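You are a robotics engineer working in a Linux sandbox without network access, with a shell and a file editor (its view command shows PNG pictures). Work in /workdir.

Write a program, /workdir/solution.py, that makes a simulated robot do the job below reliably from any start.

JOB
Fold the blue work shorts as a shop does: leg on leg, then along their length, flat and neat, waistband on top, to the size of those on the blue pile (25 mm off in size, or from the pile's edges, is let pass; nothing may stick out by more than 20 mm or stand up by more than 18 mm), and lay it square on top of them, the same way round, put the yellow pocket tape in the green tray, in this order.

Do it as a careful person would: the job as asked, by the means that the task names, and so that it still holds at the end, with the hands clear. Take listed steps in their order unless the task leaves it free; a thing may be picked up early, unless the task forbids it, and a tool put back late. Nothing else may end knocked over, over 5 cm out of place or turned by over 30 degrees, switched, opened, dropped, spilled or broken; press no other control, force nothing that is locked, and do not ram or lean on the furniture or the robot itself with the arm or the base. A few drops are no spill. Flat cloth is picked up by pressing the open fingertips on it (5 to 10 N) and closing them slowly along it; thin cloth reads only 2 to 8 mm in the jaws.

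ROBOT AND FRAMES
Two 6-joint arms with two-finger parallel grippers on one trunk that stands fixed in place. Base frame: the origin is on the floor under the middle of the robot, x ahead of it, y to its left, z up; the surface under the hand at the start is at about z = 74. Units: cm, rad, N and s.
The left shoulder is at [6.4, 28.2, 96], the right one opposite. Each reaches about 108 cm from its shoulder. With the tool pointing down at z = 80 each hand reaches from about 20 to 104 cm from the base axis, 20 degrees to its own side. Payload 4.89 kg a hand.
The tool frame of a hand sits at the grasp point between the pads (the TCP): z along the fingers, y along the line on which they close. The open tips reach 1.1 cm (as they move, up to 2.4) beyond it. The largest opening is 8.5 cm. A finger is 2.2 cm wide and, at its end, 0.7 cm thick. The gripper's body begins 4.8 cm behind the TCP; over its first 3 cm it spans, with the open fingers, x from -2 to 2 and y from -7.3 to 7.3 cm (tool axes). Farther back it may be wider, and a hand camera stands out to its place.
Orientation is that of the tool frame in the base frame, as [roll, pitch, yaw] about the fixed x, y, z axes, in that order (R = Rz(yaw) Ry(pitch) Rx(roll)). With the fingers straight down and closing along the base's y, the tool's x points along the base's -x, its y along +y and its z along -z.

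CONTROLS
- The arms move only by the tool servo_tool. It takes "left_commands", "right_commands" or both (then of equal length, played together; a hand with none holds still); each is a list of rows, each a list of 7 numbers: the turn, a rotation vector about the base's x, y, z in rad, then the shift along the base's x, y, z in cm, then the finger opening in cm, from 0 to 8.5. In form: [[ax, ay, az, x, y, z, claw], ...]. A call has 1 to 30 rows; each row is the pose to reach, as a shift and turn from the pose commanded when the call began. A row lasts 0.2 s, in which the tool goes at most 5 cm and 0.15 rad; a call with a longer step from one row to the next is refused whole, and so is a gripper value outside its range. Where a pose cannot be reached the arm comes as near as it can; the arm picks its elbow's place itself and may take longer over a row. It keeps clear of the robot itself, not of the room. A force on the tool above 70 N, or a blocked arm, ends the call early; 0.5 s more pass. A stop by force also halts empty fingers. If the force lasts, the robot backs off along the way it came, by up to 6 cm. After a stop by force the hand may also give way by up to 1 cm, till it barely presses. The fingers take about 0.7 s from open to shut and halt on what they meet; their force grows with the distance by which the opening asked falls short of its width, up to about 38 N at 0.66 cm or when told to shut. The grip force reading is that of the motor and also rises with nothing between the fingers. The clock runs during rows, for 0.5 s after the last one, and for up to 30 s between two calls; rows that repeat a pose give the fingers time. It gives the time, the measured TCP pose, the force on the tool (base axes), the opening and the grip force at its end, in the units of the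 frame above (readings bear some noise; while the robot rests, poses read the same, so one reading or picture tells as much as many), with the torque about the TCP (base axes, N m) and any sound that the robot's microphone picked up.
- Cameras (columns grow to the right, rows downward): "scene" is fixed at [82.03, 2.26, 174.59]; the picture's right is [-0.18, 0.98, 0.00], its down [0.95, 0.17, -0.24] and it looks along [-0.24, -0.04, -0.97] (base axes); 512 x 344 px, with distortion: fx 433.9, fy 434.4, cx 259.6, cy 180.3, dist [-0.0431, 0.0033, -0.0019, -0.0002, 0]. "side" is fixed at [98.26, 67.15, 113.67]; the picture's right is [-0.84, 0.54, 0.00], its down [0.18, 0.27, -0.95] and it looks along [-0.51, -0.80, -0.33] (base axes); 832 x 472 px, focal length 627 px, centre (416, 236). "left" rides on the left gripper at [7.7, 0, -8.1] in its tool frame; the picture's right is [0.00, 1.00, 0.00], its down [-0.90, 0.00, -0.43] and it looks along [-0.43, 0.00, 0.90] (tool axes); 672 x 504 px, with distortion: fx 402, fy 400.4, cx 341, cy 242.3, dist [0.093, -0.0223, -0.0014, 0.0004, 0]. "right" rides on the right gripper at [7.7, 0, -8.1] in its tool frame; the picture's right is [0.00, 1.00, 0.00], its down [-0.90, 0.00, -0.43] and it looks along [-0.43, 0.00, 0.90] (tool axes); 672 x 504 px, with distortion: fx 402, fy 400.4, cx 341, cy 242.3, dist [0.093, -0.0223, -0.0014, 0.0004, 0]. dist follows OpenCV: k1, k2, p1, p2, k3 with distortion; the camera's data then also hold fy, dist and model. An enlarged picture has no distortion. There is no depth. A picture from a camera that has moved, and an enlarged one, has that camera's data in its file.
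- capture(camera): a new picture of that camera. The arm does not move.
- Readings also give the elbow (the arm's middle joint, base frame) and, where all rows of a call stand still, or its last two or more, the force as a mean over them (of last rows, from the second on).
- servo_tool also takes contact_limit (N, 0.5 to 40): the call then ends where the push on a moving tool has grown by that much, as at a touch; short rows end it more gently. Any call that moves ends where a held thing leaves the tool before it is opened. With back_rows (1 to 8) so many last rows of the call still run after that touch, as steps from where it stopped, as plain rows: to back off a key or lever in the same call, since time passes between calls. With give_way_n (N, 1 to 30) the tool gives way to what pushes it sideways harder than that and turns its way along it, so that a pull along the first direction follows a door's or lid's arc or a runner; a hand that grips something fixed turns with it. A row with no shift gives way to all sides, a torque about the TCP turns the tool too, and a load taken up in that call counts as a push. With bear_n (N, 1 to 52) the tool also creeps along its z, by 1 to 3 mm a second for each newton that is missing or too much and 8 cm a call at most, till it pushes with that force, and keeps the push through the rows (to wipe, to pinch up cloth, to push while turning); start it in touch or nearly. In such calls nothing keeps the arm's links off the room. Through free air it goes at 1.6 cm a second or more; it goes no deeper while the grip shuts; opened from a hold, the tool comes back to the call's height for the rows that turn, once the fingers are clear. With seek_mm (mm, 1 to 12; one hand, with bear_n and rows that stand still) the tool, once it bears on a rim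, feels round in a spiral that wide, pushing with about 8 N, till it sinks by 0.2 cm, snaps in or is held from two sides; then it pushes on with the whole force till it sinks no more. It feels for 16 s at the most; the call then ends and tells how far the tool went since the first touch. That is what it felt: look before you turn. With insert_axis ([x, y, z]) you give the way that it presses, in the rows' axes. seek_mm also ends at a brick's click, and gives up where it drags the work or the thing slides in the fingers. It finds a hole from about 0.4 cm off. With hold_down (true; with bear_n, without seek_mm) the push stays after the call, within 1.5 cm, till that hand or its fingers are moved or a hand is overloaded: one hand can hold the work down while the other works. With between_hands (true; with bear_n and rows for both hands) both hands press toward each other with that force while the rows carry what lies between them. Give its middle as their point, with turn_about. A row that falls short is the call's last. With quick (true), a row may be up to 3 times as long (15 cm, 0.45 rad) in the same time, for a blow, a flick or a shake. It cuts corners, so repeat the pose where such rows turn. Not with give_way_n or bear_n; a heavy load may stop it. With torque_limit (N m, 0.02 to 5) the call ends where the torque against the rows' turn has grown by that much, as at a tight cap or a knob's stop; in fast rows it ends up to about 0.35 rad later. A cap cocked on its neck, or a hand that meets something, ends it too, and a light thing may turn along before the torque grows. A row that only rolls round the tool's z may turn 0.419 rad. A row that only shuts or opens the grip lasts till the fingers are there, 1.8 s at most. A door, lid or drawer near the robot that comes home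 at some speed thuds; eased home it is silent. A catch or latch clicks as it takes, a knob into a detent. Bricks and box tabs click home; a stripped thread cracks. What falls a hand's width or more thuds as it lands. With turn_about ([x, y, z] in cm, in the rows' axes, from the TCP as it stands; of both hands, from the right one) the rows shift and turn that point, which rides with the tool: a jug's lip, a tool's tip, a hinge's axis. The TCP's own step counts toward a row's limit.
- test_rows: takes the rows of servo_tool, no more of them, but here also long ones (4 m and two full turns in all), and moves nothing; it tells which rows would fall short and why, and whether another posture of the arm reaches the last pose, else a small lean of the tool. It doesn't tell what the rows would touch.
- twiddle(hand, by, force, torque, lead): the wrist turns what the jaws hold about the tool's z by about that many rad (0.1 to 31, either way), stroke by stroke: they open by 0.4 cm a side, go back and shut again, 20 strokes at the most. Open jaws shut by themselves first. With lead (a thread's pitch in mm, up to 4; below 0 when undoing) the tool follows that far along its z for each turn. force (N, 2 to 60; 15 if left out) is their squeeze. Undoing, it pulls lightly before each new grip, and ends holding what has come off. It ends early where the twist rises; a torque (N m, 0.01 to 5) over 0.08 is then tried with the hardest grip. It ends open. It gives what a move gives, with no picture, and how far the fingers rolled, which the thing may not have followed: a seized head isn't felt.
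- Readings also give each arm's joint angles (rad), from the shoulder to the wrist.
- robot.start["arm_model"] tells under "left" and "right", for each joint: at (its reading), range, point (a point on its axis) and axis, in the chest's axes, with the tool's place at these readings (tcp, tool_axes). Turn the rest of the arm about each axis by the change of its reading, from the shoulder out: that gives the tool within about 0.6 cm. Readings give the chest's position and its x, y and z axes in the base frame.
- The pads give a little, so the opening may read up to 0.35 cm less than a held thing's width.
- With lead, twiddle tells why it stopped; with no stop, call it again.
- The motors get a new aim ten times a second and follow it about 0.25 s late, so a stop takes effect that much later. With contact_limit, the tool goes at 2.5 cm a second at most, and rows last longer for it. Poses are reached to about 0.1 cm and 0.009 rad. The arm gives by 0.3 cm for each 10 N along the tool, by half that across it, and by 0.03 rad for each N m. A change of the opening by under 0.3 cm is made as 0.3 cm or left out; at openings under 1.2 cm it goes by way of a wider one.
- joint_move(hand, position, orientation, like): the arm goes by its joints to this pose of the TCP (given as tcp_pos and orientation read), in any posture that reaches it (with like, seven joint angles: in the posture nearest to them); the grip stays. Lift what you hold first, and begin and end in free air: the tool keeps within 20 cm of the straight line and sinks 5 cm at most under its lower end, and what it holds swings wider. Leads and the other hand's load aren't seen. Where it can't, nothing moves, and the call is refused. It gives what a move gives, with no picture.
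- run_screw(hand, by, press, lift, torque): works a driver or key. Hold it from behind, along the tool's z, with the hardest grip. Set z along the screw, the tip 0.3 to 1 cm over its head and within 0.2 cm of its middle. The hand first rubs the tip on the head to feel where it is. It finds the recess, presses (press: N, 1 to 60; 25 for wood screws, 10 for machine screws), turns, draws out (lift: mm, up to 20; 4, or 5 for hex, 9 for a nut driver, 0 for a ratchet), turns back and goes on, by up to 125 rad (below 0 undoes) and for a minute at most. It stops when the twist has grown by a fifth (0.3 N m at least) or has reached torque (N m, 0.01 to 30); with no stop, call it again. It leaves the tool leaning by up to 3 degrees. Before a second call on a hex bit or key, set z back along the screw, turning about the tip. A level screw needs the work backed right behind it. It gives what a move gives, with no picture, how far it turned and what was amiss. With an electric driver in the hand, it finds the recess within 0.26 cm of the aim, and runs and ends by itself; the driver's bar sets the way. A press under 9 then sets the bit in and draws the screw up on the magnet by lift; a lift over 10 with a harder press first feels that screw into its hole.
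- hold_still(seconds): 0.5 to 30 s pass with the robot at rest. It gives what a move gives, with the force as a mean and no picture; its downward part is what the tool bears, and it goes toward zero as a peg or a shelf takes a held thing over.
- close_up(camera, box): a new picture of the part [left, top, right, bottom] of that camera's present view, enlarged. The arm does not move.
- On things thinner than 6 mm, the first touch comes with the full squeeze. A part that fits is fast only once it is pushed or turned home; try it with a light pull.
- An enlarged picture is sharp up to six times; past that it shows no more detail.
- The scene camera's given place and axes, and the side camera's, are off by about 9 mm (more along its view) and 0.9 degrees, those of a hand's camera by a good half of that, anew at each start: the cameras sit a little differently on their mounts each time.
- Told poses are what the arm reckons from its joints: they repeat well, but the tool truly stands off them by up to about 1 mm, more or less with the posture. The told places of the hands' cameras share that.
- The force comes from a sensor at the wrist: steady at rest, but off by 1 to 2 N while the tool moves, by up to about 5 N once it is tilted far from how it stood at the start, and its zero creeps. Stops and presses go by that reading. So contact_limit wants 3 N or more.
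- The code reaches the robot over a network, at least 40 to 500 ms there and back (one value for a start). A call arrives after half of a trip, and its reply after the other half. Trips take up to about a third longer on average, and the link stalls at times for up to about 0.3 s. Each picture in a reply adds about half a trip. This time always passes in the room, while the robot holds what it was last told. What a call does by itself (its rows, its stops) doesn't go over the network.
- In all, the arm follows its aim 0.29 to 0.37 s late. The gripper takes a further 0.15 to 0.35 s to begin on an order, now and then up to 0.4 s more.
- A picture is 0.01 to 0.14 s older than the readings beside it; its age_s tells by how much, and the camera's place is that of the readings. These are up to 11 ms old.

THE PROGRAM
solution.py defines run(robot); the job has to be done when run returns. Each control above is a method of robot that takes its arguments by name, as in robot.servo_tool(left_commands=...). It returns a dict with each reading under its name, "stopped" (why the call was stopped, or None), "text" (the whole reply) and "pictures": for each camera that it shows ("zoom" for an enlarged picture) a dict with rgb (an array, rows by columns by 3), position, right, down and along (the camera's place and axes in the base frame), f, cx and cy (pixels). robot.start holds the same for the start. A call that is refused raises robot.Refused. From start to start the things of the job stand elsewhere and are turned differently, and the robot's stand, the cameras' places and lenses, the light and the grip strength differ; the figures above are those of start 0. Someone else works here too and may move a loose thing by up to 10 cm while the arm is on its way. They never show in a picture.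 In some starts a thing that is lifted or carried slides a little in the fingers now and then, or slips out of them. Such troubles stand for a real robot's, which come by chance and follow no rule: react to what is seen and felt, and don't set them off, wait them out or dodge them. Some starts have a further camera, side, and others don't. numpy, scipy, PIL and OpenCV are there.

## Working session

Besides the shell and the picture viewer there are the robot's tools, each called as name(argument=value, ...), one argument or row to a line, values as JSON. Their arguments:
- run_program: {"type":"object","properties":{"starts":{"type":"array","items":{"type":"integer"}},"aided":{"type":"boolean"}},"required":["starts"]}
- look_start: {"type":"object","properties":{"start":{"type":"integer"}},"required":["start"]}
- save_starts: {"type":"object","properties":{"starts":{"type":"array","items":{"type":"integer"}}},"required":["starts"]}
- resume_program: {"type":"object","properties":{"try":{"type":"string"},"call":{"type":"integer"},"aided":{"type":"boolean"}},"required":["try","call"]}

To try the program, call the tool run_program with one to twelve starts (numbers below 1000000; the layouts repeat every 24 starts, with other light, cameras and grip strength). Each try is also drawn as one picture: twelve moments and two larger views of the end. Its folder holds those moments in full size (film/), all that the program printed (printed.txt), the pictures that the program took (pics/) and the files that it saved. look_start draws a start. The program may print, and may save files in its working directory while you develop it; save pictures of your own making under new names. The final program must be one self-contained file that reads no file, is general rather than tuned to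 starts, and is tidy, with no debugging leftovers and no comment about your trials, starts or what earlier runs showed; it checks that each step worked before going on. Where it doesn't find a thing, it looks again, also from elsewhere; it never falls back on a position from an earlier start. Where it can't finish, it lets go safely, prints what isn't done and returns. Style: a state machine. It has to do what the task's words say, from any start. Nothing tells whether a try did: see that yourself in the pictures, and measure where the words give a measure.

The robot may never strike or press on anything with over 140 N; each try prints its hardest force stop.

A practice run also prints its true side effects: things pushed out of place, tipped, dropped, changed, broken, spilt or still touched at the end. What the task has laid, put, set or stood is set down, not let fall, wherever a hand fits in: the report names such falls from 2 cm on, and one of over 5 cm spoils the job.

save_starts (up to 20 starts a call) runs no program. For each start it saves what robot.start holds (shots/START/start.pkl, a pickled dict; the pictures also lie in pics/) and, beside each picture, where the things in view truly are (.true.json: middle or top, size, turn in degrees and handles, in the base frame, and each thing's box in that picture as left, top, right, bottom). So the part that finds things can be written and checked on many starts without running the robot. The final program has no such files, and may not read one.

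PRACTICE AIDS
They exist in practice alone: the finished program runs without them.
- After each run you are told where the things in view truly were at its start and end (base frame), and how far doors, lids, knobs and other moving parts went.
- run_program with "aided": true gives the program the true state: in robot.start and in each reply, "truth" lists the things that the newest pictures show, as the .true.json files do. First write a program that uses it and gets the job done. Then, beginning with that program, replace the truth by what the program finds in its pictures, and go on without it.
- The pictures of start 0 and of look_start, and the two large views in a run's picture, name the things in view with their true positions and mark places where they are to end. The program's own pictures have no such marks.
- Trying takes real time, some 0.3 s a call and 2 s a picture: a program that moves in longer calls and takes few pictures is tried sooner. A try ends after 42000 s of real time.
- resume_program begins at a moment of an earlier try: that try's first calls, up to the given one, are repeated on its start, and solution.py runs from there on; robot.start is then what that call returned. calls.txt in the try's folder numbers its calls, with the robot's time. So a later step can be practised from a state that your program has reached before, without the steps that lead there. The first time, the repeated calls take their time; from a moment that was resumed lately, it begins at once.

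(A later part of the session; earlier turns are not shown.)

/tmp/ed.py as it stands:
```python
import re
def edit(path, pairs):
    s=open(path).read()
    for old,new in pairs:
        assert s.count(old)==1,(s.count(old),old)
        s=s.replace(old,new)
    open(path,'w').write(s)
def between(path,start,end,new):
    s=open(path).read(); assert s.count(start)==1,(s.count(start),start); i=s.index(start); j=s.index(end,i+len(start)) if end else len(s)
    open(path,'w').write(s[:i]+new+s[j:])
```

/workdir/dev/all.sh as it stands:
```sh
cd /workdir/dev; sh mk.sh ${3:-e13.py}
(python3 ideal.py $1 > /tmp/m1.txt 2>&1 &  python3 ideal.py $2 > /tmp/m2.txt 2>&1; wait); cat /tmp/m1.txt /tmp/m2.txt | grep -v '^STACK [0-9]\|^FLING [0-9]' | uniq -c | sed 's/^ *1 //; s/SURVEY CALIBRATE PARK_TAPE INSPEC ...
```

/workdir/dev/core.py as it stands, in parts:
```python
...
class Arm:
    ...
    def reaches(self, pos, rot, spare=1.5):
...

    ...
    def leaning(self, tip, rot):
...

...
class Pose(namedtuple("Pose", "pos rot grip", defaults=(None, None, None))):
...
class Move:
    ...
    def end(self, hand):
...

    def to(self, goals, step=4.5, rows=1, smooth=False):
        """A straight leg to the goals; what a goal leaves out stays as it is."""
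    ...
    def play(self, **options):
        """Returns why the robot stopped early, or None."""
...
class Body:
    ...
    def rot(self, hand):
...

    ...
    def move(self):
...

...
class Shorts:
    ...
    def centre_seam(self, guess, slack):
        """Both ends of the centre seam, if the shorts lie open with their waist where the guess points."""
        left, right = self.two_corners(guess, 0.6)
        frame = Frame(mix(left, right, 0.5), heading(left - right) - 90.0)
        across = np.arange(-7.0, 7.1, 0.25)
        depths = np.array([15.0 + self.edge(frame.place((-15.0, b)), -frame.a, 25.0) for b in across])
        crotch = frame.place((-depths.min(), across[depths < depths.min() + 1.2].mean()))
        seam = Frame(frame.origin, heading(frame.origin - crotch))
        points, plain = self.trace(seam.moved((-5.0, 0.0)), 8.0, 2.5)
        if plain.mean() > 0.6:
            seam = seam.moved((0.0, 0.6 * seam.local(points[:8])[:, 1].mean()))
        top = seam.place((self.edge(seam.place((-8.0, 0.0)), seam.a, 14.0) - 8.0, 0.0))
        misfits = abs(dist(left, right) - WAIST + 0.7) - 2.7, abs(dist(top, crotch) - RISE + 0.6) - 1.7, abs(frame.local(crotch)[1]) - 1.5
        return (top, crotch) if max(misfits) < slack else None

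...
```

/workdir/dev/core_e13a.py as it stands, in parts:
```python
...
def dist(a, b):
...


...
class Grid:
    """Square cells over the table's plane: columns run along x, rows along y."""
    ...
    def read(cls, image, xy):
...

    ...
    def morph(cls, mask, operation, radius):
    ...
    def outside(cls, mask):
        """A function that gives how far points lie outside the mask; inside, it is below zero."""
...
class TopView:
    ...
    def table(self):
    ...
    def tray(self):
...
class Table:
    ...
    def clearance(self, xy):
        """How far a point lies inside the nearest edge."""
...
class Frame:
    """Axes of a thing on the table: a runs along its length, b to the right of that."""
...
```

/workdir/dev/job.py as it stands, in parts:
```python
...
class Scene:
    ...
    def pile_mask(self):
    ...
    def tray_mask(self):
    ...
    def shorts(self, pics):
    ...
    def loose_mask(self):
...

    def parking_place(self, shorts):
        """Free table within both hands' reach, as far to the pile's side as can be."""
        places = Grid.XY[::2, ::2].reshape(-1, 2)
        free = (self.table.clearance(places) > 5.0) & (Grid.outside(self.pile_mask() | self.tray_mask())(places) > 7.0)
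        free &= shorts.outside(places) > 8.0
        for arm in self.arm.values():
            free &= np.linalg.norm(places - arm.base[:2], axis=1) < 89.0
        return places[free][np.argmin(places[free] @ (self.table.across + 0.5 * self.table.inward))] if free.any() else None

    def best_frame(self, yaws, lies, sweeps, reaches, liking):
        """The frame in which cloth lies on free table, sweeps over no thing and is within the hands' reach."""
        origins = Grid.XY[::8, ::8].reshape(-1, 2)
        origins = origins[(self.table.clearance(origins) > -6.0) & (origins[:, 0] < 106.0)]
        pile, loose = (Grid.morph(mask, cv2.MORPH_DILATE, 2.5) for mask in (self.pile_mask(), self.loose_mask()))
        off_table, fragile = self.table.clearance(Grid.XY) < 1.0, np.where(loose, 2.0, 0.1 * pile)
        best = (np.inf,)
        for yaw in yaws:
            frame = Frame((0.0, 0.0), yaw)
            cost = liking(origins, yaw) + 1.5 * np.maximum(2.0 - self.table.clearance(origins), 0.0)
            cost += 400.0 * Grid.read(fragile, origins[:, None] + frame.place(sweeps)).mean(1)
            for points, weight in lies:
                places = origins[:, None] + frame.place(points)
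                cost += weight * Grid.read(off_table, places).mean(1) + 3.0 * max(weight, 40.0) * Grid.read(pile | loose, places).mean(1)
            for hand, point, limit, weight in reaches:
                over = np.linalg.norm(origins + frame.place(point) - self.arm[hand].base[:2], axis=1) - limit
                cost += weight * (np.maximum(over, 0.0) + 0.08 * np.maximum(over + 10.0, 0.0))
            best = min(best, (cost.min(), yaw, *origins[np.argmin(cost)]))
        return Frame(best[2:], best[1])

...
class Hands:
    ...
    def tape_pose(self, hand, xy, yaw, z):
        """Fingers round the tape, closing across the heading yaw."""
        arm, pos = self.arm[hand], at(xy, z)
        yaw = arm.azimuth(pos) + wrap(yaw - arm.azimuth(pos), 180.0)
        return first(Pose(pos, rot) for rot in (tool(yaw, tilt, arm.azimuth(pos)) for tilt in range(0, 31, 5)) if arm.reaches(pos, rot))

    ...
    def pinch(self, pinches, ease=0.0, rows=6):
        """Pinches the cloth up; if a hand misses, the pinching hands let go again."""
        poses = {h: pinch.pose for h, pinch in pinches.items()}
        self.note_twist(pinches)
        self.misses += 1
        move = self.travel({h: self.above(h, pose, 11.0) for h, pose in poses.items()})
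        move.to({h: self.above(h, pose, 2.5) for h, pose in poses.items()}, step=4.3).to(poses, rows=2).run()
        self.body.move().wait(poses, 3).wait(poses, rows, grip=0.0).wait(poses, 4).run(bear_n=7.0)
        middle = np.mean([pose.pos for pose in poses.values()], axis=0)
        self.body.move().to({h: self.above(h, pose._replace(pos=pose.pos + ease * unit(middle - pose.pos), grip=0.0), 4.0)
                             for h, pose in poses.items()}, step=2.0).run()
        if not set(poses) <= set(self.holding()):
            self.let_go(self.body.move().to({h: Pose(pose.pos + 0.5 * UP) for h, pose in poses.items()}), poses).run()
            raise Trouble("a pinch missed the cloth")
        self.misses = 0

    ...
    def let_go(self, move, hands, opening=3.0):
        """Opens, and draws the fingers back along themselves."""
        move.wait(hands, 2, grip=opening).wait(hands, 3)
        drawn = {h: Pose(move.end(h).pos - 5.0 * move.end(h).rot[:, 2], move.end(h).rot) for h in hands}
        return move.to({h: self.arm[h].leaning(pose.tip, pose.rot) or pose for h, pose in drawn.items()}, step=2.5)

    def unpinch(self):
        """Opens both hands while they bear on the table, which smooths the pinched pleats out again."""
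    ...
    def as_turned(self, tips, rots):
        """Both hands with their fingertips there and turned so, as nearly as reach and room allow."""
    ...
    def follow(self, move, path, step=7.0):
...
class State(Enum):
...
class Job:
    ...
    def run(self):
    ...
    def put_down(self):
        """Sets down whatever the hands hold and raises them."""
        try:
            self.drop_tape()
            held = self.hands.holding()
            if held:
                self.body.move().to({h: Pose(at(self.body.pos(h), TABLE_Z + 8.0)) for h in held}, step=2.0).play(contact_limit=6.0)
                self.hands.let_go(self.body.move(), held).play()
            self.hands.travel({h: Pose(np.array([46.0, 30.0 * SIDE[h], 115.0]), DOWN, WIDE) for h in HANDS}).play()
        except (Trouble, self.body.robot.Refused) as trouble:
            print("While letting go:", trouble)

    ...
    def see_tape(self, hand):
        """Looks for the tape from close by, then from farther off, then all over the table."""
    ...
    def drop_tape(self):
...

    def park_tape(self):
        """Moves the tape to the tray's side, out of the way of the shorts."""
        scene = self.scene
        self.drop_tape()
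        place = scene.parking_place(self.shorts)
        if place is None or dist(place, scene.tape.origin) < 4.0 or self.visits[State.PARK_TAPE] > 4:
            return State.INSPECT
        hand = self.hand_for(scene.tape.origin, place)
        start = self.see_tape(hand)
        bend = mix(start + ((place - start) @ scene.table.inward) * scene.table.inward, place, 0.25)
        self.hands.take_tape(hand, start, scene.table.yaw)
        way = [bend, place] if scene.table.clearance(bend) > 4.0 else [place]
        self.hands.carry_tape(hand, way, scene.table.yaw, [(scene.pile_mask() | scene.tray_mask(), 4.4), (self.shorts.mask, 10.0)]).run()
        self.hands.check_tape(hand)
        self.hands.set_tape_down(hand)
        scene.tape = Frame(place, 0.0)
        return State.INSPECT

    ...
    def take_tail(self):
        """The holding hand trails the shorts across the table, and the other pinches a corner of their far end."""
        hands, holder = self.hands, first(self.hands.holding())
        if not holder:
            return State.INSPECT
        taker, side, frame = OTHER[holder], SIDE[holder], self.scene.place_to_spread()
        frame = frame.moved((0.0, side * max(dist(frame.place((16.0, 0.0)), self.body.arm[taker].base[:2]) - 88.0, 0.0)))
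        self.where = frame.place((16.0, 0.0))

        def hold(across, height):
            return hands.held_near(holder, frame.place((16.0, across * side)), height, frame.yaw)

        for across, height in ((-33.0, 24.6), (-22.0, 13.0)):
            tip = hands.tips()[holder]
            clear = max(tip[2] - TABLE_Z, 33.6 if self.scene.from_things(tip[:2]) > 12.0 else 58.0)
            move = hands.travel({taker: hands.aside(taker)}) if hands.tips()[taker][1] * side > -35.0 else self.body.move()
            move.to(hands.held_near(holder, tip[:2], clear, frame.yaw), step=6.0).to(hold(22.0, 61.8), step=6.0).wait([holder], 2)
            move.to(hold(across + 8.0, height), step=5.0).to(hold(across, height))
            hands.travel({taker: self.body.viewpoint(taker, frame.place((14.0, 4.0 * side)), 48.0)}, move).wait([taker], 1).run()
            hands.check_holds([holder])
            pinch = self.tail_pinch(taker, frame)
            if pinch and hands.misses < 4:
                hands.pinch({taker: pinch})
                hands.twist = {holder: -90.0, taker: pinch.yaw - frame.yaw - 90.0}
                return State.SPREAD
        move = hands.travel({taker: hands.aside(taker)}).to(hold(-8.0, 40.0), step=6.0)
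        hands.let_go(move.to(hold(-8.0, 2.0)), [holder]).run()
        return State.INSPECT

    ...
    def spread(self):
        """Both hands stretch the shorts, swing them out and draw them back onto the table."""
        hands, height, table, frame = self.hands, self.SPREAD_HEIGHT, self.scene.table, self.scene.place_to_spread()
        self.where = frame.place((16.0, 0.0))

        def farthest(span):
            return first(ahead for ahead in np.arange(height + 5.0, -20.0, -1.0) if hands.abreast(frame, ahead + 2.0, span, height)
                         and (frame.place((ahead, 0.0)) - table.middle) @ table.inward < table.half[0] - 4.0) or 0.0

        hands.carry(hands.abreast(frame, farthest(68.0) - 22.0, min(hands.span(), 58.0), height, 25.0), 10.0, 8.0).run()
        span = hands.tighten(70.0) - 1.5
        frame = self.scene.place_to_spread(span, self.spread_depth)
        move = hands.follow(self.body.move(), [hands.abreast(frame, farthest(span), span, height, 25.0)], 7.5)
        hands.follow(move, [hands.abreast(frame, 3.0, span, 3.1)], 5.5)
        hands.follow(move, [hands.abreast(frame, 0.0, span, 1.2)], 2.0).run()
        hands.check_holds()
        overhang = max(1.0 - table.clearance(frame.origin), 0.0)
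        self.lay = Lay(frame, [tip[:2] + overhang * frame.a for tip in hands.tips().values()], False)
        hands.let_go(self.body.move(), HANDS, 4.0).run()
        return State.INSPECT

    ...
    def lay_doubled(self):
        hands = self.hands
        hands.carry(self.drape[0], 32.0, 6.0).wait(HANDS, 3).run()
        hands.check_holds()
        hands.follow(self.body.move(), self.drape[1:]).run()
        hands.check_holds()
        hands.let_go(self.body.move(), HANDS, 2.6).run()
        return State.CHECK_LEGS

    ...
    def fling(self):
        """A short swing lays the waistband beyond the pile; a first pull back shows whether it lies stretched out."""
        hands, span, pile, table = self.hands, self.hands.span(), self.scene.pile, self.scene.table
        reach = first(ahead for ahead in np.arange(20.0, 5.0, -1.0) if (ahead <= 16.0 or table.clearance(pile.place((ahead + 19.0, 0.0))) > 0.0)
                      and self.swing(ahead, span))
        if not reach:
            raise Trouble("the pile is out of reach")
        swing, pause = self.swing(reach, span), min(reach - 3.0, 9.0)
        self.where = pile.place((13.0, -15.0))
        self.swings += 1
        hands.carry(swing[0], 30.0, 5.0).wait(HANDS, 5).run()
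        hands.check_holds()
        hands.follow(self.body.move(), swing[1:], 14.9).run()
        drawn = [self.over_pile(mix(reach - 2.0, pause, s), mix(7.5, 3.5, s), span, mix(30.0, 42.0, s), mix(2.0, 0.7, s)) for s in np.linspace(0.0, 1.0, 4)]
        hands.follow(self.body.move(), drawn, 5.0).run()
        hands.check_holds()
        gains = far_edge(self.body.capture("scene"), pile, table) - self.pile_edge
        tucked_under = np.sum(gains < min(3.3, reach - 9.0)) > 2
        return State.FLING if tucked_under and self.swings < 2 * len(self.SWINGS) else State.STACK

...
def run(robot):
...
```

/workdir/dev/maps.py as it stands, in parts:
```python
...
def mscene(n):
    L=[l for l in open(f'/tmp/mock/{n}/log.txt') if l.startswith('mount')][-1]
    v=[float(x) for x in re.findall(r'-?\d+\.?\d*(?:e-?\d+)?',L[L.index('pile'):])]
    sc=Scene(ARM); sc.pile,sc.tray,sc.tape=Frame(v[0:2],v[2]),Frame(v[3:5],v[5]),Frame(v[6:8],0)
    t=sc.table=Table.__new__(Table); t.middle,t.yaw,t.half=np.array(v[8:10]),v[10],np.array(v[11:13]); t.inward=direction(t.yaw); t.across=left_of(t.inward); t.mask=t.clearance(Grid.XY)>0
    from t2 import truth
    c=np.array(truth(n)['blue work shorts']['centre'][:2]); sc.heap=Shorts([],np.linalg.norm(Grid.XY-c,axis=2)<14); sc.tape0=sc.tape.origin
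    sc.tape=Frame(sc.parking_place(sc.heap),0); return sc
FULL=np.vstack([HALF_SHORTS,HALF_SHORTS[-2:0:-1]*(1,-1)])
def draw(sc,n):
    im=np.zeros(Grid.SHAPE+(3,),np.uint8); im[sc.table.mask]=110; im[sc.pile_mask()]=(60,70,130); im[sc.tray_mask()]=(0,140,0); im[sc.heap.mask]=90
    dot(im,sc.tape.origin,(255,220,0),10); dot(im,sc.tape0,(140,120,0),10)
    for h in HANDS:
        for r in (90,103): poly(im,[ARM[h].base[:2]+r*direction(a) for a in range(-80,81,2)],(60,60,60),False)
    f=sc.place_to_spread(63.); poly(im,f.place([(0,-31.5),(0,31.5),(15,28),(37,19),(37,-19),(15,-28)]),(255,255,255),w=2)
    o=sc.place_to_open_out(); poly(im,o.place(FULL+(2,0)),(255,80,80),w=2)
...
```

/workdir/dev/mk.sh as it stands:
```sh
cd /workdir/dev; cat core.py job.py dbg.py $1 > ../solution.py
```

View /tmp/a.png

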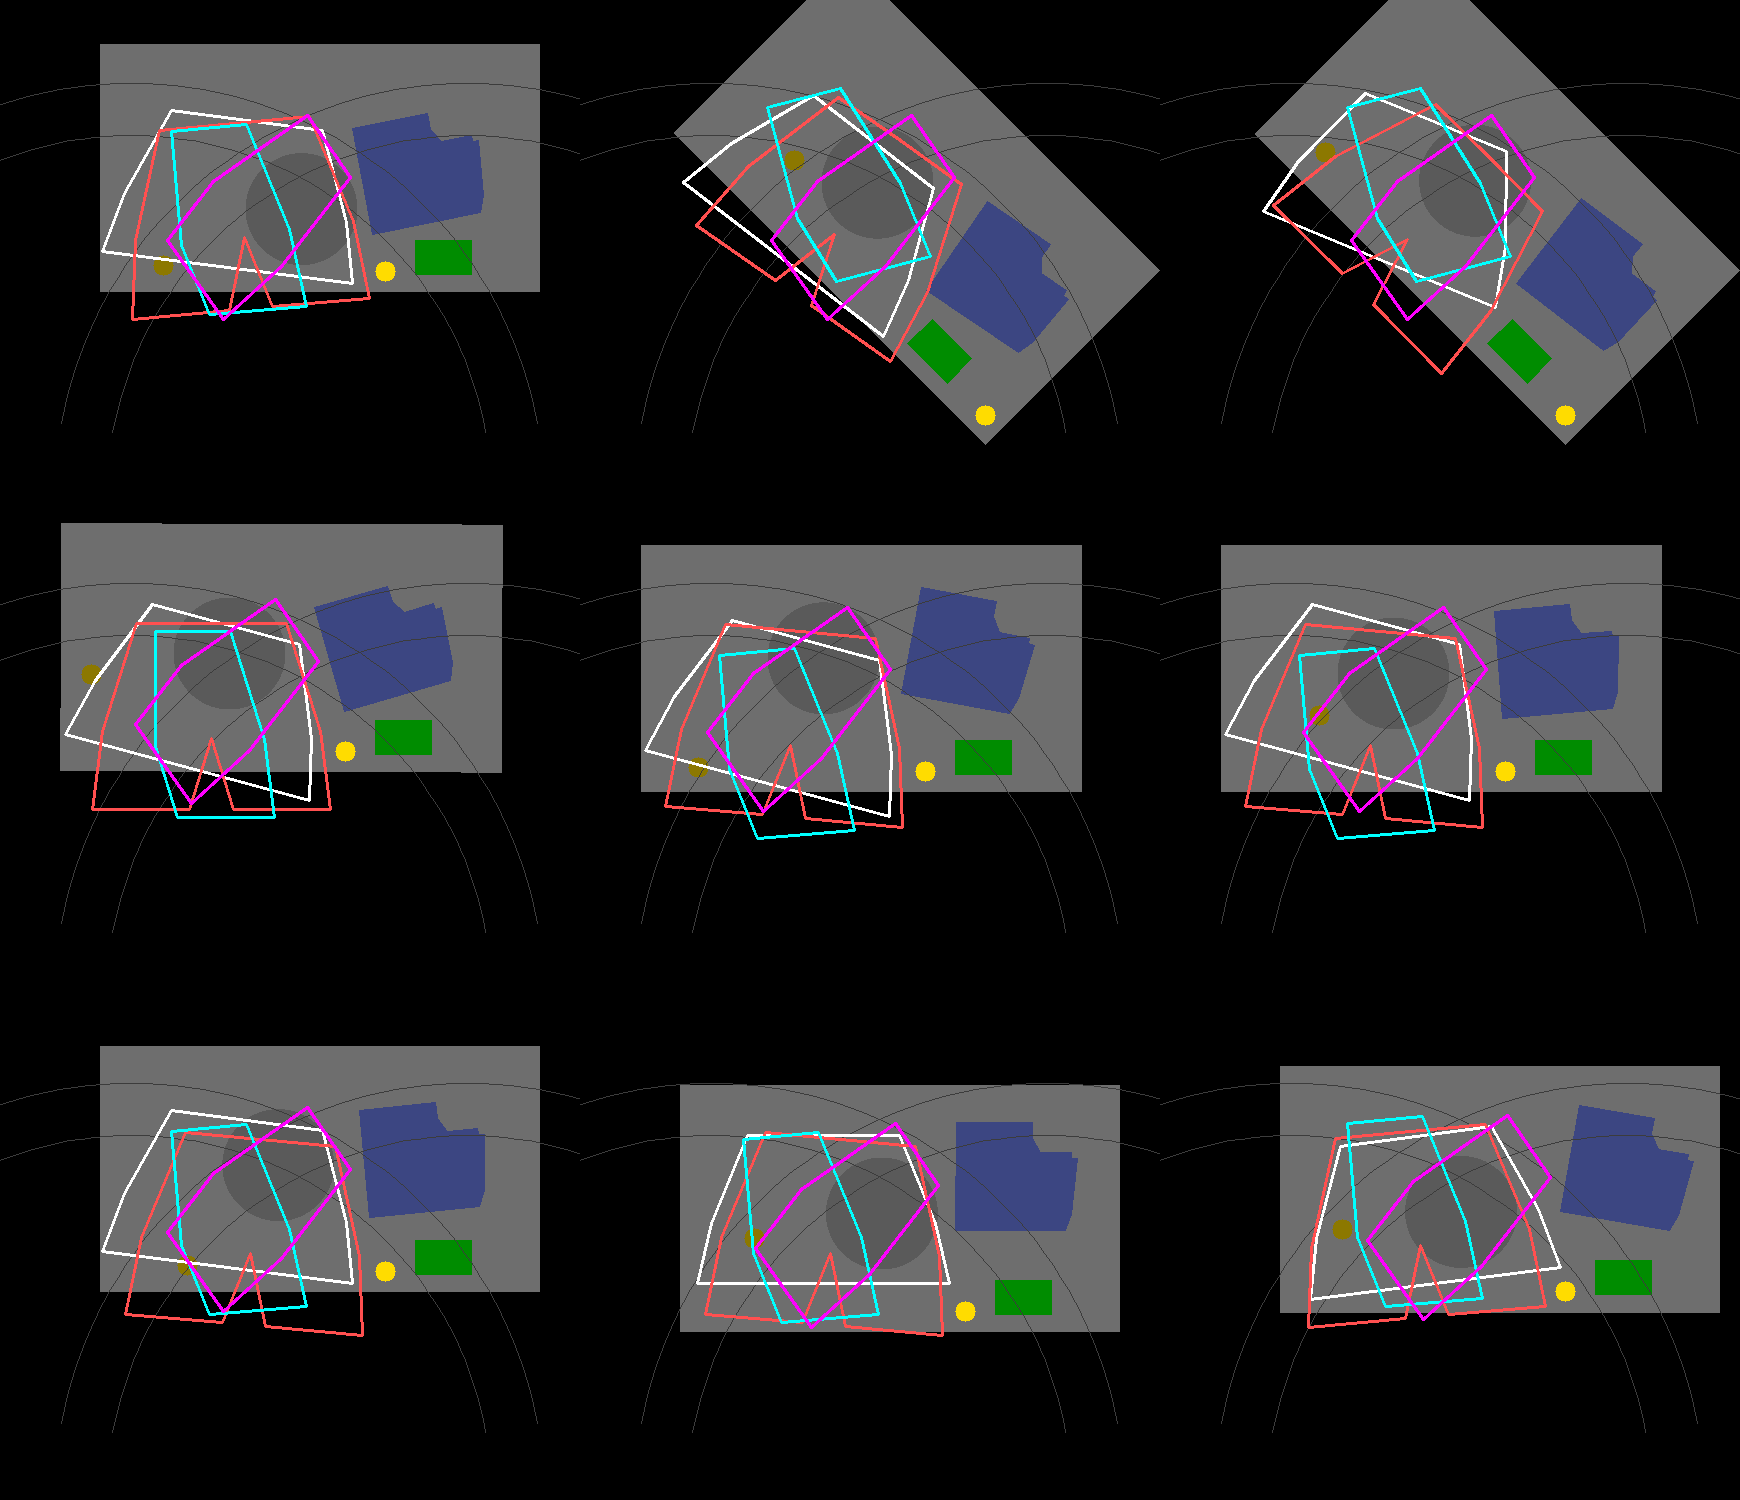

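```bash
cd /workdir/dev; python3 - <<'E'
exec(open('/tmp/ed.py').read())
between('job.py',"    def parking_place(self, shorts):","    def best_frame(",'''    def parking_place(self, shorts, hand):
        """Free table within reach of that hand and of the right one, as far to the pile's side as can be."""
        places = Grid.XY[::2, ::2].reshape(-1, 2)
        free = (self.table.clearance(places) > 6.0) & (Grid.outside(self.pile_mask() | self.tray_mask())(places) > 7.0)
        free &= shorts.outside(places) > 8.0
        for arm in (self.arm[hand], self.arm["right"]):
            free &= np.abs(np.linalg.norm(places - arm.base[:2], axis=1) - 60.0) < 29.0
        return places[free][np.argmin(places[free] @ (self.table.across + 0.5 * self.table.inward))] if free.any() else None

''')
between('job.py',"    def park_tape(self):","        start = self.see_tape(hand)",'''    def park_tape(self):
        """Moves the tape out of the way of the shorts, to the far side of the tray; the left hand brings it to the right one."""
        scene = self.scene
        self.drop_tape()
        hand = "right" if dist(scene.tape.origin, self.body.arm["right"].base[:2]) < 90.0 else "left"
        place = scene.parking_place(self.shorts, hand)
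        if place is None or scene.tape_is_parked() or dist(place, scene.tape.origin) < 4.0 or self.visits[State.PARK_TAPE] > 7:
            return State.INSPECT
''')
edit('job.py',[("        scene.tape = Frame(place, 0.0)\n        return State.INSPECT","        scene.tape = Frame(place, 0.0)\n        return State.PARK_TAPE"),
("    def parking_place(",'''    def tape_is_parked(self):
        return (self.tray.origin - self.tape.origin) @ self.table.across > 0.0

    def parking_place(''')])
edit('maps.py',[("sc.tape=Frame(sc.parking_place(sc.heap),0)","sc.tape=Frame(sc.parking_place(sc.heap,'left'),0); sc.tape1=sc.tape.origin; sc.tape=sc.tape if sc.tape_is_parked() else Frame(sc.parking_place(sc.heap,'right'),0)"),("dot(im,sc.tape0,","dot(im,sc.tape1,(140,120,0),10); dot(im,sc.tape0,")])
E
sh mk.sh e13.py; python3 maps.py 9,7,8,2,14,6,11,3,1
```

```text
9 tape [ 63. -54.] spread [59. 16.] 0 open [95. 12.] 5 left [97. 28.] 5 right [93. 12.] -5
7 tape [ 32.5 -25.5] spread [65. 24.] -38 open [93. -4.] -35 left [103.  28.] 15 right [101.  -8.] -55
8 tape [ 32.5 -25.5] spread [65. 20.] -22 open [89. -6.] -45 left [103.  28.] 15 right [101.  -8.] -55
2 tape [ 68.  -44.5] spread [63. 28.] -15 open [97. 20.] 0 left [97. 32.] 5 right [99. 22.] -5
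14 tape [ 63.  -44.5] spread [59. 26.] -8 open [95. 20.] 5 left [97. 32.] 5 right [93. 22.] -5
6 tape [ 36.5 -49. ] spread [45. 16.] 0 open [79. 16.] 5 left [75. 42.] 20 right [81. 24.] -0
11 tape [ 38. -59.] spread [45.  8.] 0 open [81.  6.] 5 left [89. 22.] 5 right [89. 14.] -0
3 tape [ 53. -54.] spread [49. 12.] 0 open [93.  6.] 0 left [95. 26.] 5 right [89. 14.] -5
1 tape [ 58. -59.] spread [55.  6.] 0 open [93.  4.] 5 left [99. 20.] 5 right [93.  8.] -5
```

View /tmp/a.png

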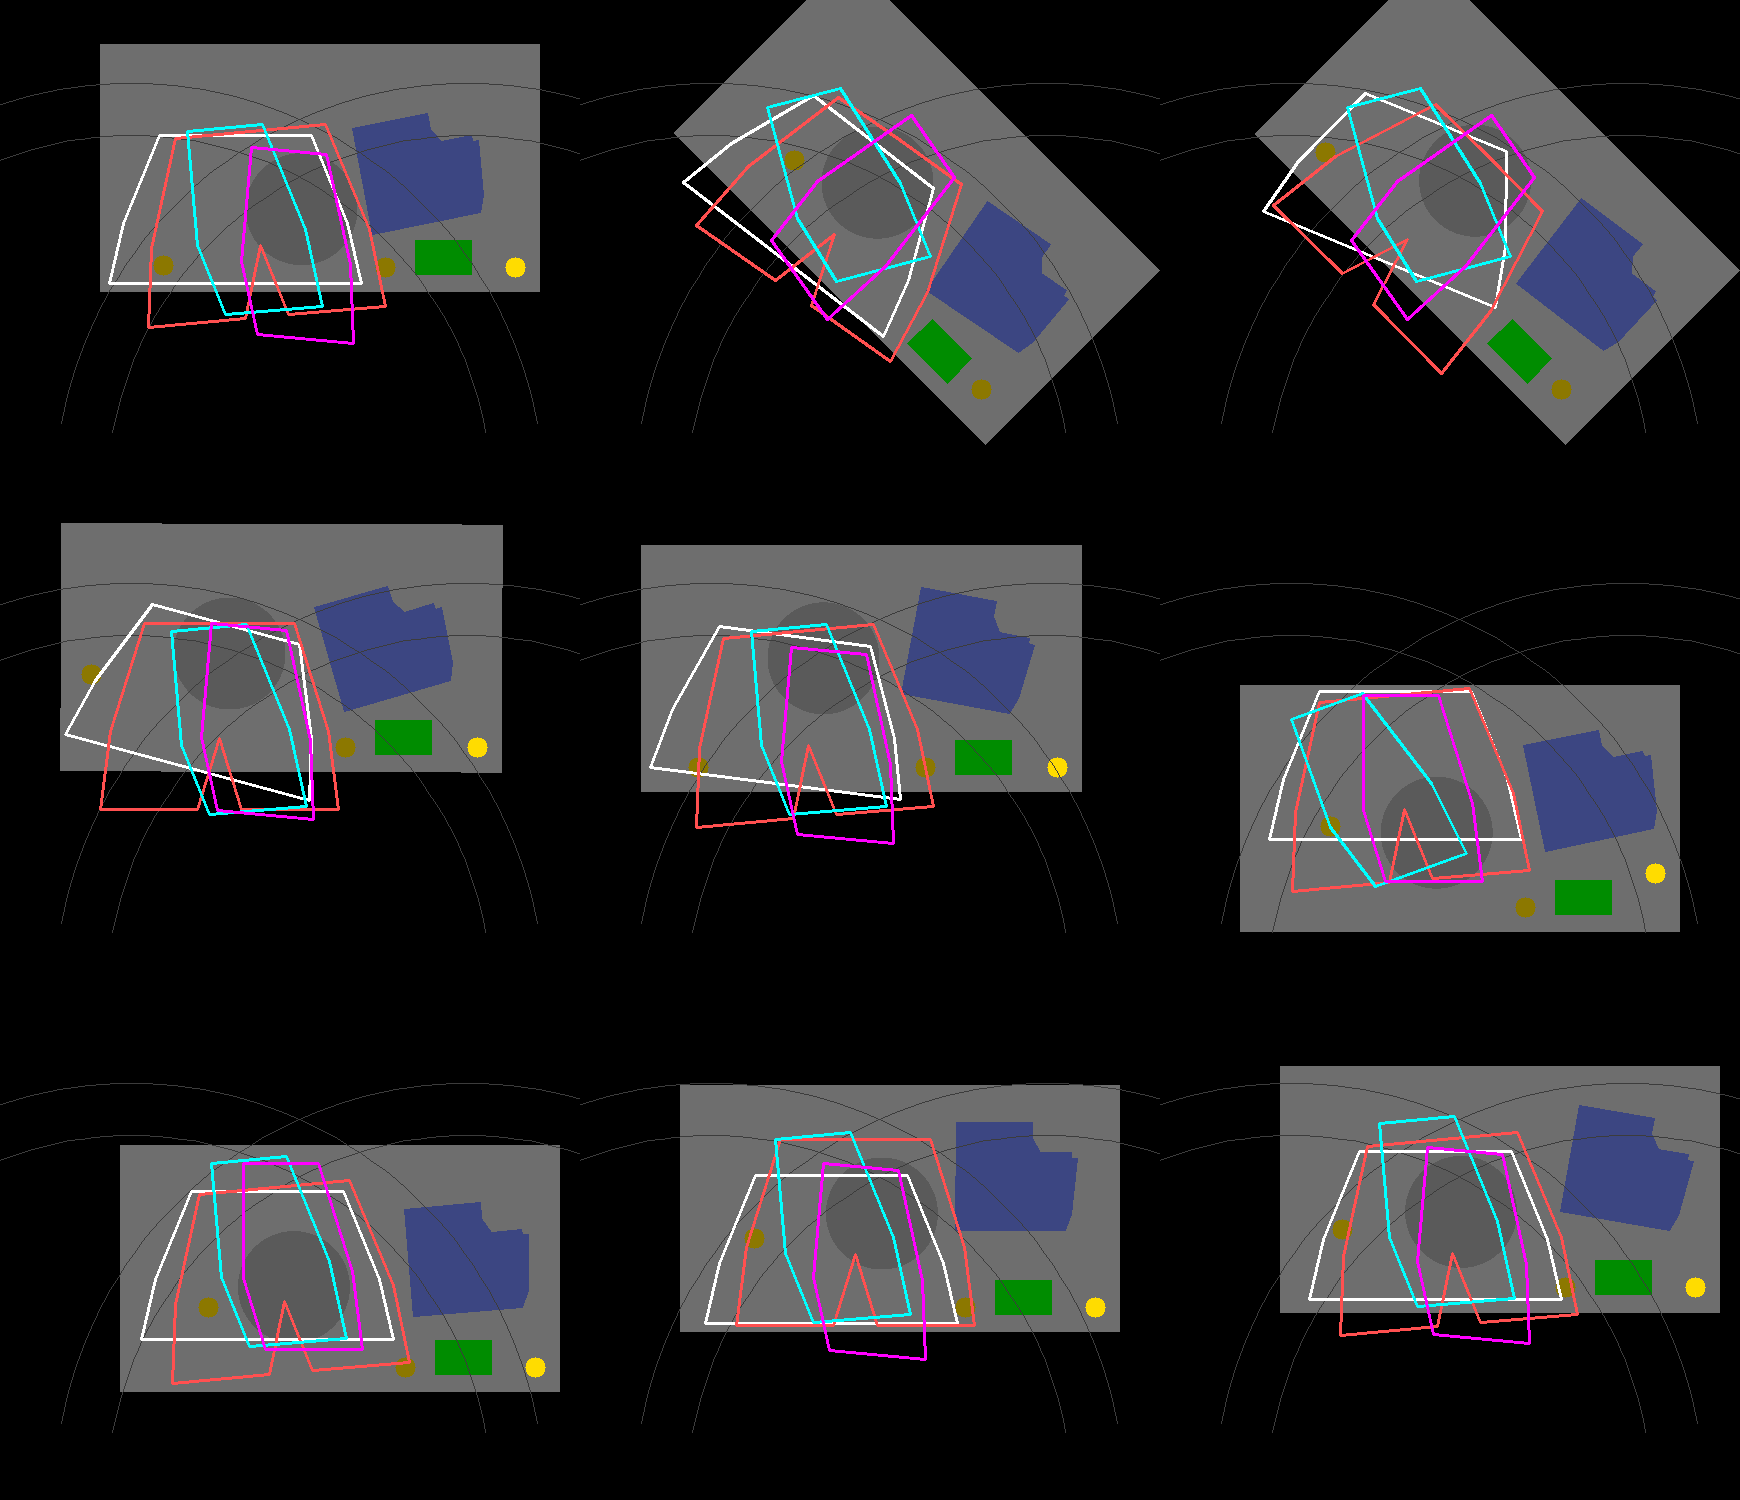

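```bash
cd /workdir/dev; python3 - <<'E'
exec(open('/tmp/ed.py').read())
edit('job.py',[("        pile, loose = (Grid.morph(mask, cv2.MORPH_DILATE, 2.5) for mask in (self.pile_mask(), self.loose_mask()))","        pile, loose = Grid.morph(self.pile_mask(), cv2.MORPH_DILATE, 2.5), Grid.morph(self.loose_mask(), cv2.MORPH_DILATE, 7.0)")])
E
sed -i "s/SURVEY CALIBRATE PARK_TAPE INSPECT/SURVEY CALIBRATE[ PARK_TAPE]* INSPECT/" all.sh
time sh all.sh 0,1,2,3,4,5,6,7,8,9,10,11 12,13,14,15,16,17,18,19,20,21,22,23
```

```text
.. REGRIP SPREAD INSPECT OK t 254
## layout 0 reach 20.0 | spread [55. 14.] -0 | spread [55. 14.] -0 | waist tilt [0, 15] yaw [43, -37] | run58 | run58 | open [95. 10.] 0 | run50 | double [99. 28.] 5 | lanes 0 11
.. REGRIP SPREAD INSPECT OK t 258
## layout 1 reach 12.0 | spread [55.  6.] 0 | spread [55.  8.] 0 | waist tilt [0, 0] yaw [44, -36] | run58 | run58 | open [95. 10.] 5 | run50 | double [99. 22.] 5 | lanes 11 11
.. REGRIP SPREAD INSPECT OK t 256
## layout 2 reach 20.0 | spread [63. 28.] -15 | spread [63. 28.] -15 | waist tilt [15, 30] yaw [45, 6] | run61 | run61 | open [97. 20.] 0 | run50 | double [97. 34.] 5 | lanes 0 0
.. REGRIP SPREAD INSPECT OPEN_OUT INSPECT REGRIP SPREAD INSPECT OK t 307
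## layout 3 reach 17.0 | spread [49. 12.] 0 | spread [49. 12.] 0 | waist tilt [0, 0] yaw [45, -40] | run58 | run58 | open [93.  6.] 0 | spread [49. 12.] 0 | waist tilt [0, 0] yaw [45, -40] | run58 | run58 | open [93.  6.] 0 | run50 | double [95. 28.] 5 | lanes 11 11
.. REGRIP SPREAD INSPECT OK t 258
## layout 4 reach 20.0 | spread [55. 24.] -0 | spread [55. 24.] -0 | waist tilt [0, 25] yaw [43, -9] | run58 | run58 | open [93. 18.] 0 | run50 | double [89. 36.] 5 | lanes 0 0
.. REGRIP SPREAD INSPECT OK t 254
## layout 5 reach 20.0 | spread [59. 16.] 0 | spread [59. 16.] 0 | waist tilt [0, 30] yaw [44, -24] | run58 | run58 | open [95. 10.] 5 | run50 | double [95. 26.] 5 | lanes 11 11
     20 STOW_TAPE: the tray is out of reach
Not done: put the tape in the tray
.. REGRIP SPREAD INSPECT OPEN_OUT INSPECT LEG_ON_LEG LAY_DOUBLED CHECK_LEGS FOLD FLING STACK CHECK_STACK STOW_TAPE STOW_TAPE STOW_TAPE STOW_TAPE STOW_TAPE STOW_TAPE STOW_TAPE STOW_TAPE STOW_TAPE STOW_TAPE STOW_TAPE STOW_TAPE STOW_TAPE STOW_TAPE STOW_TAPE STOW_TAPE STOW_TAPE STOW_TAPE STOW_TAPE STOW_TAPE t 528
## layout 6 reach 20.0 | spread [45. 16.] 0 | spread [45. 16.] 0 | waist tilt [0, 0] yaw [39, -35] | run43 | run43 | open [79. 16.] 5 | run50 | double [75. 46.] 20 | WARN LAY_DOUBLED ['call 66 row 6 gap -4.8'] | WARN CHECK_LEGS ['call 67 row 0 gap -4.5', 'call 67 row 1 gap -4.3'] | lanes 10 10 | WARN STACK ['call 91 row 5 right unreachable [ 48. -48.  81.]', 'call 91 row 6 right unreachable [ 47. -49.  83.]']
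.. REGRIP SPREAD INSPECT OPEN_OUT INSPECT REGRIP SPREAD INSPECT OK t 307
## layout 7 reach 20.0 | WARN CALIBRATE ['call 10 row 2 left unreachable [ 85.  21. 106.]', 'call 10 row 3 left unreachable [ 86.  22. 103.]'] | spread [65. 18.] -15 | spread [67. 26.] -45 | waist tilt [35, 0] yaw [41, 139] | run61 | run61 | open [91. -4.] -45 | spread [67. 26.] -45 | waist tilt [35, 0] yaw [41, 139] | run61 | run61 | open [91. -4.] -45 | run50 | double [103.  -6.] -55 | lanes 0 0 | WARN STOW_TAPE ['call 137 row 1 gap -3.9', 'call 137 row 2 gap -3.9']
.. REGRIP SPREAD INSPECT OPEN_OUT INSPECT REGRIP SPREAD INSPECT OK t 296
## layout 8 reach 20.0 | WARN CALIBRATE ['call 10 row 2 left unreachable [ 87.  33. 106.]', 'call 10 row 3 left unreachable [ 88.  34. 103.]'] | spread [65. 18.] -22 | spread [67. 26.] -45 | waist tilt [35, 0] yaw [39, 139] | run61 | run61 | open [91. -4.] -45 | spread [67. 26.] -45 | waist tilt [35, 0] yaw [39, 139] | run61 | run61 | open [91. -4.] -45 | run50 | double [103.  -6.] -55 | lanes 11 11 | WARN STOW_TAPE ['call 134 row 1 gap -3.9', 'call 134 row 2 gap -3.9']
.. REGRIP SPREAD INSPECT OK t 255
## layout 9 reach 20.0 | spread [59. 16.] 0 | spread [59. 16.] 0 | waist tilt [0, 30] yaw [44, -24] | run58 | run58 | open [95. 12.] 5 | run50 | double [97. 28.] 5 | lanes 11 11
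.. REGRIP SPREAD INSPECT OK t 239
## layout 10 reach 18.0 | spread [55. 10.] 0 | spread [55. 10.] 0 | waist tilt [0, 5] yaw [42, -39] | run55 | run55 | open [93.  6.] 5 | run50 | double [99. 24.] 5 | lanes 8 11
.. REGRIP SPREAD INSPECT OPEN_OUT INSPECT REGRIP SPREAD INSPECT OK t 295
## layout 11 reach 20.0 | spread [45.  6.] 0 | spread [45.  8.] 0 | waist tilt [0, 0] yaw [44, -37] | run43 | run43 | open [81.  6.] 5 | spread [45.  8.] 0 | waist tilt [0, 0] yaw [44, -40] | run43 | run43 | open [81.  6.] 5 | run50 | double [89. 24.] 5 | lanes 8 8 | WARN STACK ['call 113 row 6 gap -4.4']
/workdir/dev/ideal.py:30: RuntimeWarning: invalid value encountered in arccos
  if s.trail[-1]=='OPEN_OUT': notes.append('waist tilt %s yaw %s'%([round(np.degrees(np.arccos(-p.pose.rot[2,2]))) for p in pinches.values()],[round(p.yaw-s.lay.frame.yaw) for p in pinches.values()]))
.. REGRIP SPREAD INSPECT OK t 255
## layout 12 reach 17.0 | spread [49. 12.] 0 | spread [49. 12.] 0 | waist tilt [0, 0] yaw [44, -39] | run58 | run58 | open [93.  8.] 0 | run50 | double [95. 28.] 5 | lanes 0 0
.. REGRIP SPREAD INSPECT OK t 237
## layout 13 reach 16.0 | spread [49. 12.] 0 | spread [49. 12.] 0 | waist tilt [0, 0] yaw [44, -39] | run58 | run58 | open [93.  8.] 0 | run50 | double [95. 28.] 5 | lanes 11 11
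~~~~~~~~^^^^^^^
  File "/workdir/solution.py", line 1174, in step
    return getattr(self, state.name.lower())()
           ~~~~~~~~~~~~~~~~~~~~~~~~~~~~~~~~~^^
  File "/workdir/solution.py", line 1471, in open_out
    self.pinch(pinches, ease=1.3)
    ~~~~~~~~~~^^^^^^^^^^^^^^^^^^^
  File "/workdir/dev/ideal.py", line 30, in pinch
    if s.trail[-1]=='OPEN_OUT': notes.append('waist tilt %s yaw %s'%([round(np.degrees(np.arccos(-p.pose.rot[2,2]))) for p in pinches.values()],[round(p.yaw-s.lay.frame.yaw) for p in pinches.values()]))
                                                                      ~~~~~^^^^^^^^^^^^^^^^^^^^^^^^^^^^^^^^^^^^^^^^^
ValueError: cannot convert float NaN to integer

.. REGRIP SPREAD INSPECT OPEN_OUT t 114
## layout 14 reach None | spread [59. 26.] -8 | spread [59. 26.] -8
.. REGRIP SPREAD INSPECT OK t 239
## layout 15 reach 20.0 | spread [55. 18.] -0 | spread [57. 20.] -15 | waist tilt [0, 0] yaw [45, -36] | run58 | run58 | open [93. 10.] 0 | run50 | double [99. 30.] 5 | WARN LAY_DOUBLED ['call 65 row 22 right body low 75.0', 'call 66 row 6 gap -3.9'] | lanes 11 11
.. REGRIP SPREAD INSPECT OK t 257
## layout 16 reach 20.0 | spread [55.  8.] 0 | spread [55.  8.] 0 | waist tilt [0, 0] yaw [43, -40] | run58 | run58 | open [95. 10.] 5 | run50 | double [99. 22.] 5 | lanes 11 11
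.. REGRIP SPREAD INSPECT OK t 252
## layout 17 reach 20.0 | spread [49. 20.] 0 | spread [49. 20.] 0 | waist tilt [0, 5] yaw [44, -40] | run58 | run58 | open [93. 18.] 0 | run50 | double [95. 34.] 5 | lanes 11 11
.. REGRIP SPREAD INSPECT OK t 257
## layout 18 reach 20.0 | spread [55. 24.] -0 | spread [55. 24.] -0 | waist tilt [0, 25] yaw [43, -9] | run58 | run58 | open [93. 18.] 0 | run50 | double [89. 36.] 5 | lanes 11 11
.. REGRIP SPREAD INSPECT OK t 253
## layout 19 reach 16.0 | spread [49. 10.] 0 | spread [49. 12.] 0 | waist tilt [0, 0] yaw [44, -39] | run58 | run58 | open [93.  8.] 0 | run50 | double [95. 28.] 5 | lanes 11 11
.. REGRIP SPREAD INSPECT OK t 255
## layout 20 reach 20.0 | spread [59. 24.] -8 | spread [59. 24.] -8 | waist tilt [0, 25] yaw [46, -8] | run55 | run55 | open [91. 16.] 0 | run50 | double [93. 34.] 5 | lanes 0 0
.. REGRIP SPREAD INSPECT OPEN_OUT INSPECT REGRIP SPREAD INSPECT OK t 297
## layout 21 reach 18.0 | spread [45. 14.] 0 | spread [41. 14.] -8 | waist tilt [0, 0] yaw [45, -38] | run43 | run43 | open [81. 14.] 5 | spread [41. 14.] -8 | waist tilt [0, 0] yaw [45, -38] | run43 | run43 | open [81. 14.] 5 | run50 | double [89. 30.] 5 | lanes 4 4
.. REGRIP SPREAD INSPECT OK t 254
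## layout 22 reach 20.0 | spread [55. 22.] -0 | spread [55. 22.] -0 | waist tilt [0, 20] yaw [43, -8] | run55 | run55 | open [93. 16.] 5 | run50 | double [97. 32.] 5 | lanes 0 0
FLING: the arms cannot lay the cloth there
.. REGRIP SPREAD INSPECT OPEN_OUT INSPECT LEG_ON_LEG LAY_DOUBLED CHECK_LEGS FOLD FLING FLING STACK CHECK_STACK STOW_TAPE CHECK_TAPE t 265
## layout 23 reach 18.0 | spread [59.  4.] 0 | spread [59.  6.] 0 | waist tilt [0, 15] yaw [42, -39] | run55 | run55 | open [93.  4.] 5 | run50 | double [103.  22.] 5 | lanes 11 11
real	1m54.655s
user	3m26.404s
sys	0m8.161s
```

```bash
cd /workdir/dev; python3 - <<'E'
exec(open('/tmp/ed.py').read())
edit('job.py',[("for tilt in range(0, 31, 5)) if arm.reaches(pos, rot))","for tilt in sorted(range(-20, 31, 5), key=abs)) if arm.reaches(pos, rot))"),
("""        drawn = {h: Pose(move.end(h).pos - 5.0 * move.end(h).rot[:, 2], move.end(h).rot) for h in hands}
        return move.to({h: self.arm[h].leaning(pose.tip, pose.rot) or pose for h, pose in drawn.items()}, step=2.5)
""","""        drawn = {h: Pose(move.end(h).pos - 5.0 * move.end(h).rot[:, 2], move.end(h).rot) for h in hands}
        both = len(drawn) == 2 and self.as_turned({h: pose.tip for h, pose in drawn.items()}, {h: pose.rot for h, pose in drawn.items()})
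        move.to(both or {h: self.arm[h].leaning(pose.tip, pose.rot) or pose for h, pose in drawn.items()}, step=2.5).play()
"""),
("""for h, pose in poses.items()}), poses).run()""","""for h, pose in poses.items()}), poses)"""),
("self.hands.let_go(self.body.move(), held).play()","self.hands.let_go(self.body.move(), held)"),
("[holder]).run()\n        return State.INSPECT","[holder])\n        return State.INSPECT"),
("HANDS, 4.0).run()","HANDS, 4.0)"),
("HANDS, 2.6).run()\n        return State.CHECK_LEGS","HANDS, 2.6)\n        return State.CHECK_LEGS"),
("HANDS, 2.6).run()\n        return State.CHECK_STACK","HANDS, 2.6)\n        return State.CHECK_STACK"),
("hands.follow(self.body.move(), drawn, 5.0).run()","hands.follow(self.body.move(), list(filter(None, drawn)), 5.0).run()"),
])
edit('ideal.py',[("np.arccos(-p.pose.rot[2,2])","np.arccos(min(1,-p.pose.rot[2,2]))")])
E
grep -n "let_go" job.py; cp core.py /tmp/core_keep.py; sed -i 's/        return (top, crotch) if max(misfits) < slack else None/        print("MIS", np.round(misfits,2), dist(left,right), dist(top,crotch)); return (top, crotch) if max(misfits) < slack else None/' core.py; sh all.sh 3,7,6,14 11,21,23,15; cp /tmp/core_keep.py core.py
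```

```text
255:            self.let_go(self.body.move().to({h: Pose(pose.pos + 0.5 * UP) for h, pose in poses.items()}), poses)
266:    def let_go(self, move, hands, opening=3.0):
502:                self.hands.let_go(self.body.move(), held)
697:        hands.let_go(move.to(hold(-8.0, 2.0)), [holder])
760:        hands.let_go(self.body.move(), HANDS, 4.0)
812:        hands.let_go(self.body.move(), HANDS, 2.6)
888:        hands.let_go(self.body.move(), HANDS, 2.6)
      2 MIS [-2.5  0.1 -1.5] 36.75 29.900000000000006
.. REGRIP SPREAD INSPECT OPEN_OUT INSPECT REGRIP SPREAD INSPECT OK t 307
## layout 3 reach 17.0 | spread [49. 12.] 0 | spread [49. 12.] 0 | waist tilt [0, 0] yaw [45, -40] | run58 | run58 | open [93.  6.] 0 | spread [49. 12.] 0 | waist tilt [0, 0] yaw [45, -40] | run58 | run58 | open [93.  6.] 0 | run50 | double [95. 28.] 5 | lanes 11 11
      2 MIS [-2.4  0.  -1.4] 36.593202920761115 29.800265730091624
.. REGRIP SPREAD INSPECT OPEN_OUT INSPECT REGRIP SPREAD INSPECT OK t 307
## layout 7 reach 20.0 | WARN CALIBRATE ['call 10 row 2 left unreachable [ 85.  21. 106.]', 'call 10 row 3 left unreachable [ 86.  22. 103.]'] | spread [65. 18.] -15 | spread [67. 26.] -45 | waist tilt [35, 0] yaw [41, 139] | run61 | run61 | open [91. -4.] -45 | spread [67. 26.] -45 | waist tilt [35, 0] yaw [41, 139] | run61 | run61 | open [91. -4.] -45 | run50 | double [103.  -6.] -55 | lanes 0 0 | WARN STOW_TAPE ['call 137 row 1 gap -3.9', 'call 137 row 2 gap -3.9']
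MIS [-2.4 -0.1 -1. ] 36.603449291016275 29.704251393293443
.. REGRIP SPREAD INSPECT OK t 242
## layout 6 reach 20.0 | spread [45. 16.] 0 | spread [45. 16.] 0 | waist tilt [0, 0] yaw [39, -35] | run43 | run43 | open [79. 16.] 5 | run50 | double [75. 46.] 20 | WARN LAY_DOUBLED ['call 66 row 6 gap -4.8'] | WARN CHECK_LEGS ['call 67 row 0 gap -4.5', 'call 67 row 1 gap -4.3'] | lanes 10 10 | WARN STACK ['call 91 row 5 right unreachable [ 48. -48.  81.]', 'call 91 row 6 right unreachable [ 48. -49.  82.]'] | WARN STOW_TAPE ['call 112 row 4 right unreachable [ 31. -31.  78.]', 'call 113 row 0 right unreachable [ 
MIS [-2.6 -0.6 -1.1] 36.85274752308164 29.20280137636391
.. REGRIP SPREAD INSPECT OK t 256
## layout 14 reach 18.0 | spread [59. 26.] -8 | spread [59. 26.] -8 | waist tilt [0, 30] yaw [46, -9] | run58 | run58 | open [95. 20.] 5 | run50 | double [93. 34.] 5 | lanes 11 11
      2 MIS [-2.7  0.2 -1.4] 36.87224565984556 30.000637157655678
.. REGRIP SPREAD INSPECT OPEN_OUT INSPECT REGRIP SPREAD INSPECT OK t 295
## layout 11 reach 20.0 | spread [45.  6.] 0 | spread [45.  8.] 0 | waist tilt [0, 0] yaw [44, -37] | run43 | run43 | open [81.  6.] 5 | spread [45.  8.] 0 | waist tilt [0, 0] yaw [44, -40] | run43 | run43 | open [81.  6.] 5 | run50 | double [89. 24.] 5 | lanes 8 8
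      2 MIS [-2.6  0.2 -1.1] 36.85274752308164 30.00274229796231
.. REGRIP SPREAD INSPECT OPEN_OUT INSPECT REGRIP SPREAD INSPECT OK t 297
## layout 21 reach 18.0 | spread [45. 14.] 0 | spread [41. 14.] -8 | waist tilt [0, 0] yaw [45, -38] | run43 | run43 | open [81. 14.] 5 | spread [41. 14.] -8 | waist tilt [0, 0] yaw [45, -38] | run43 | run43 | open [81. 14.] 5 | run50 | double [89. 30.] 5 | lanes 4 4
MIS [-2.7 -0.3 -1.1] 36.87224565984556 29.502780968212218
.. REGRIP SPREAD INSPECT OK t 259
## layout 23 reach 19.0 | spread [59.  4.] 0 | spread [59.  6.] 0 | waist tilt [0, 15] yaw [42, -39] | run55 | run55 | open [93.  4.] 5 | run50 | double [103.  22.] 5 | lanes 11 11
MIS [-2.5 -0.5 -1.4] 36.75 29.300265730091628
.. REGRIP SPREAD INSPECT OK t 240
## layout 15 reach 20.0 | spread [55. 18.] -0 | spread [57. 20.] -15 | waist tilt [0, 0] yaw [45, -36] | run58 | run58 | open [93. 10.] 0 | run50 | double [99. 30.] 5 | WARN LAY_DOUBLED ['call 65 row 22 right body low 75.0'] | lanes 11 11
```

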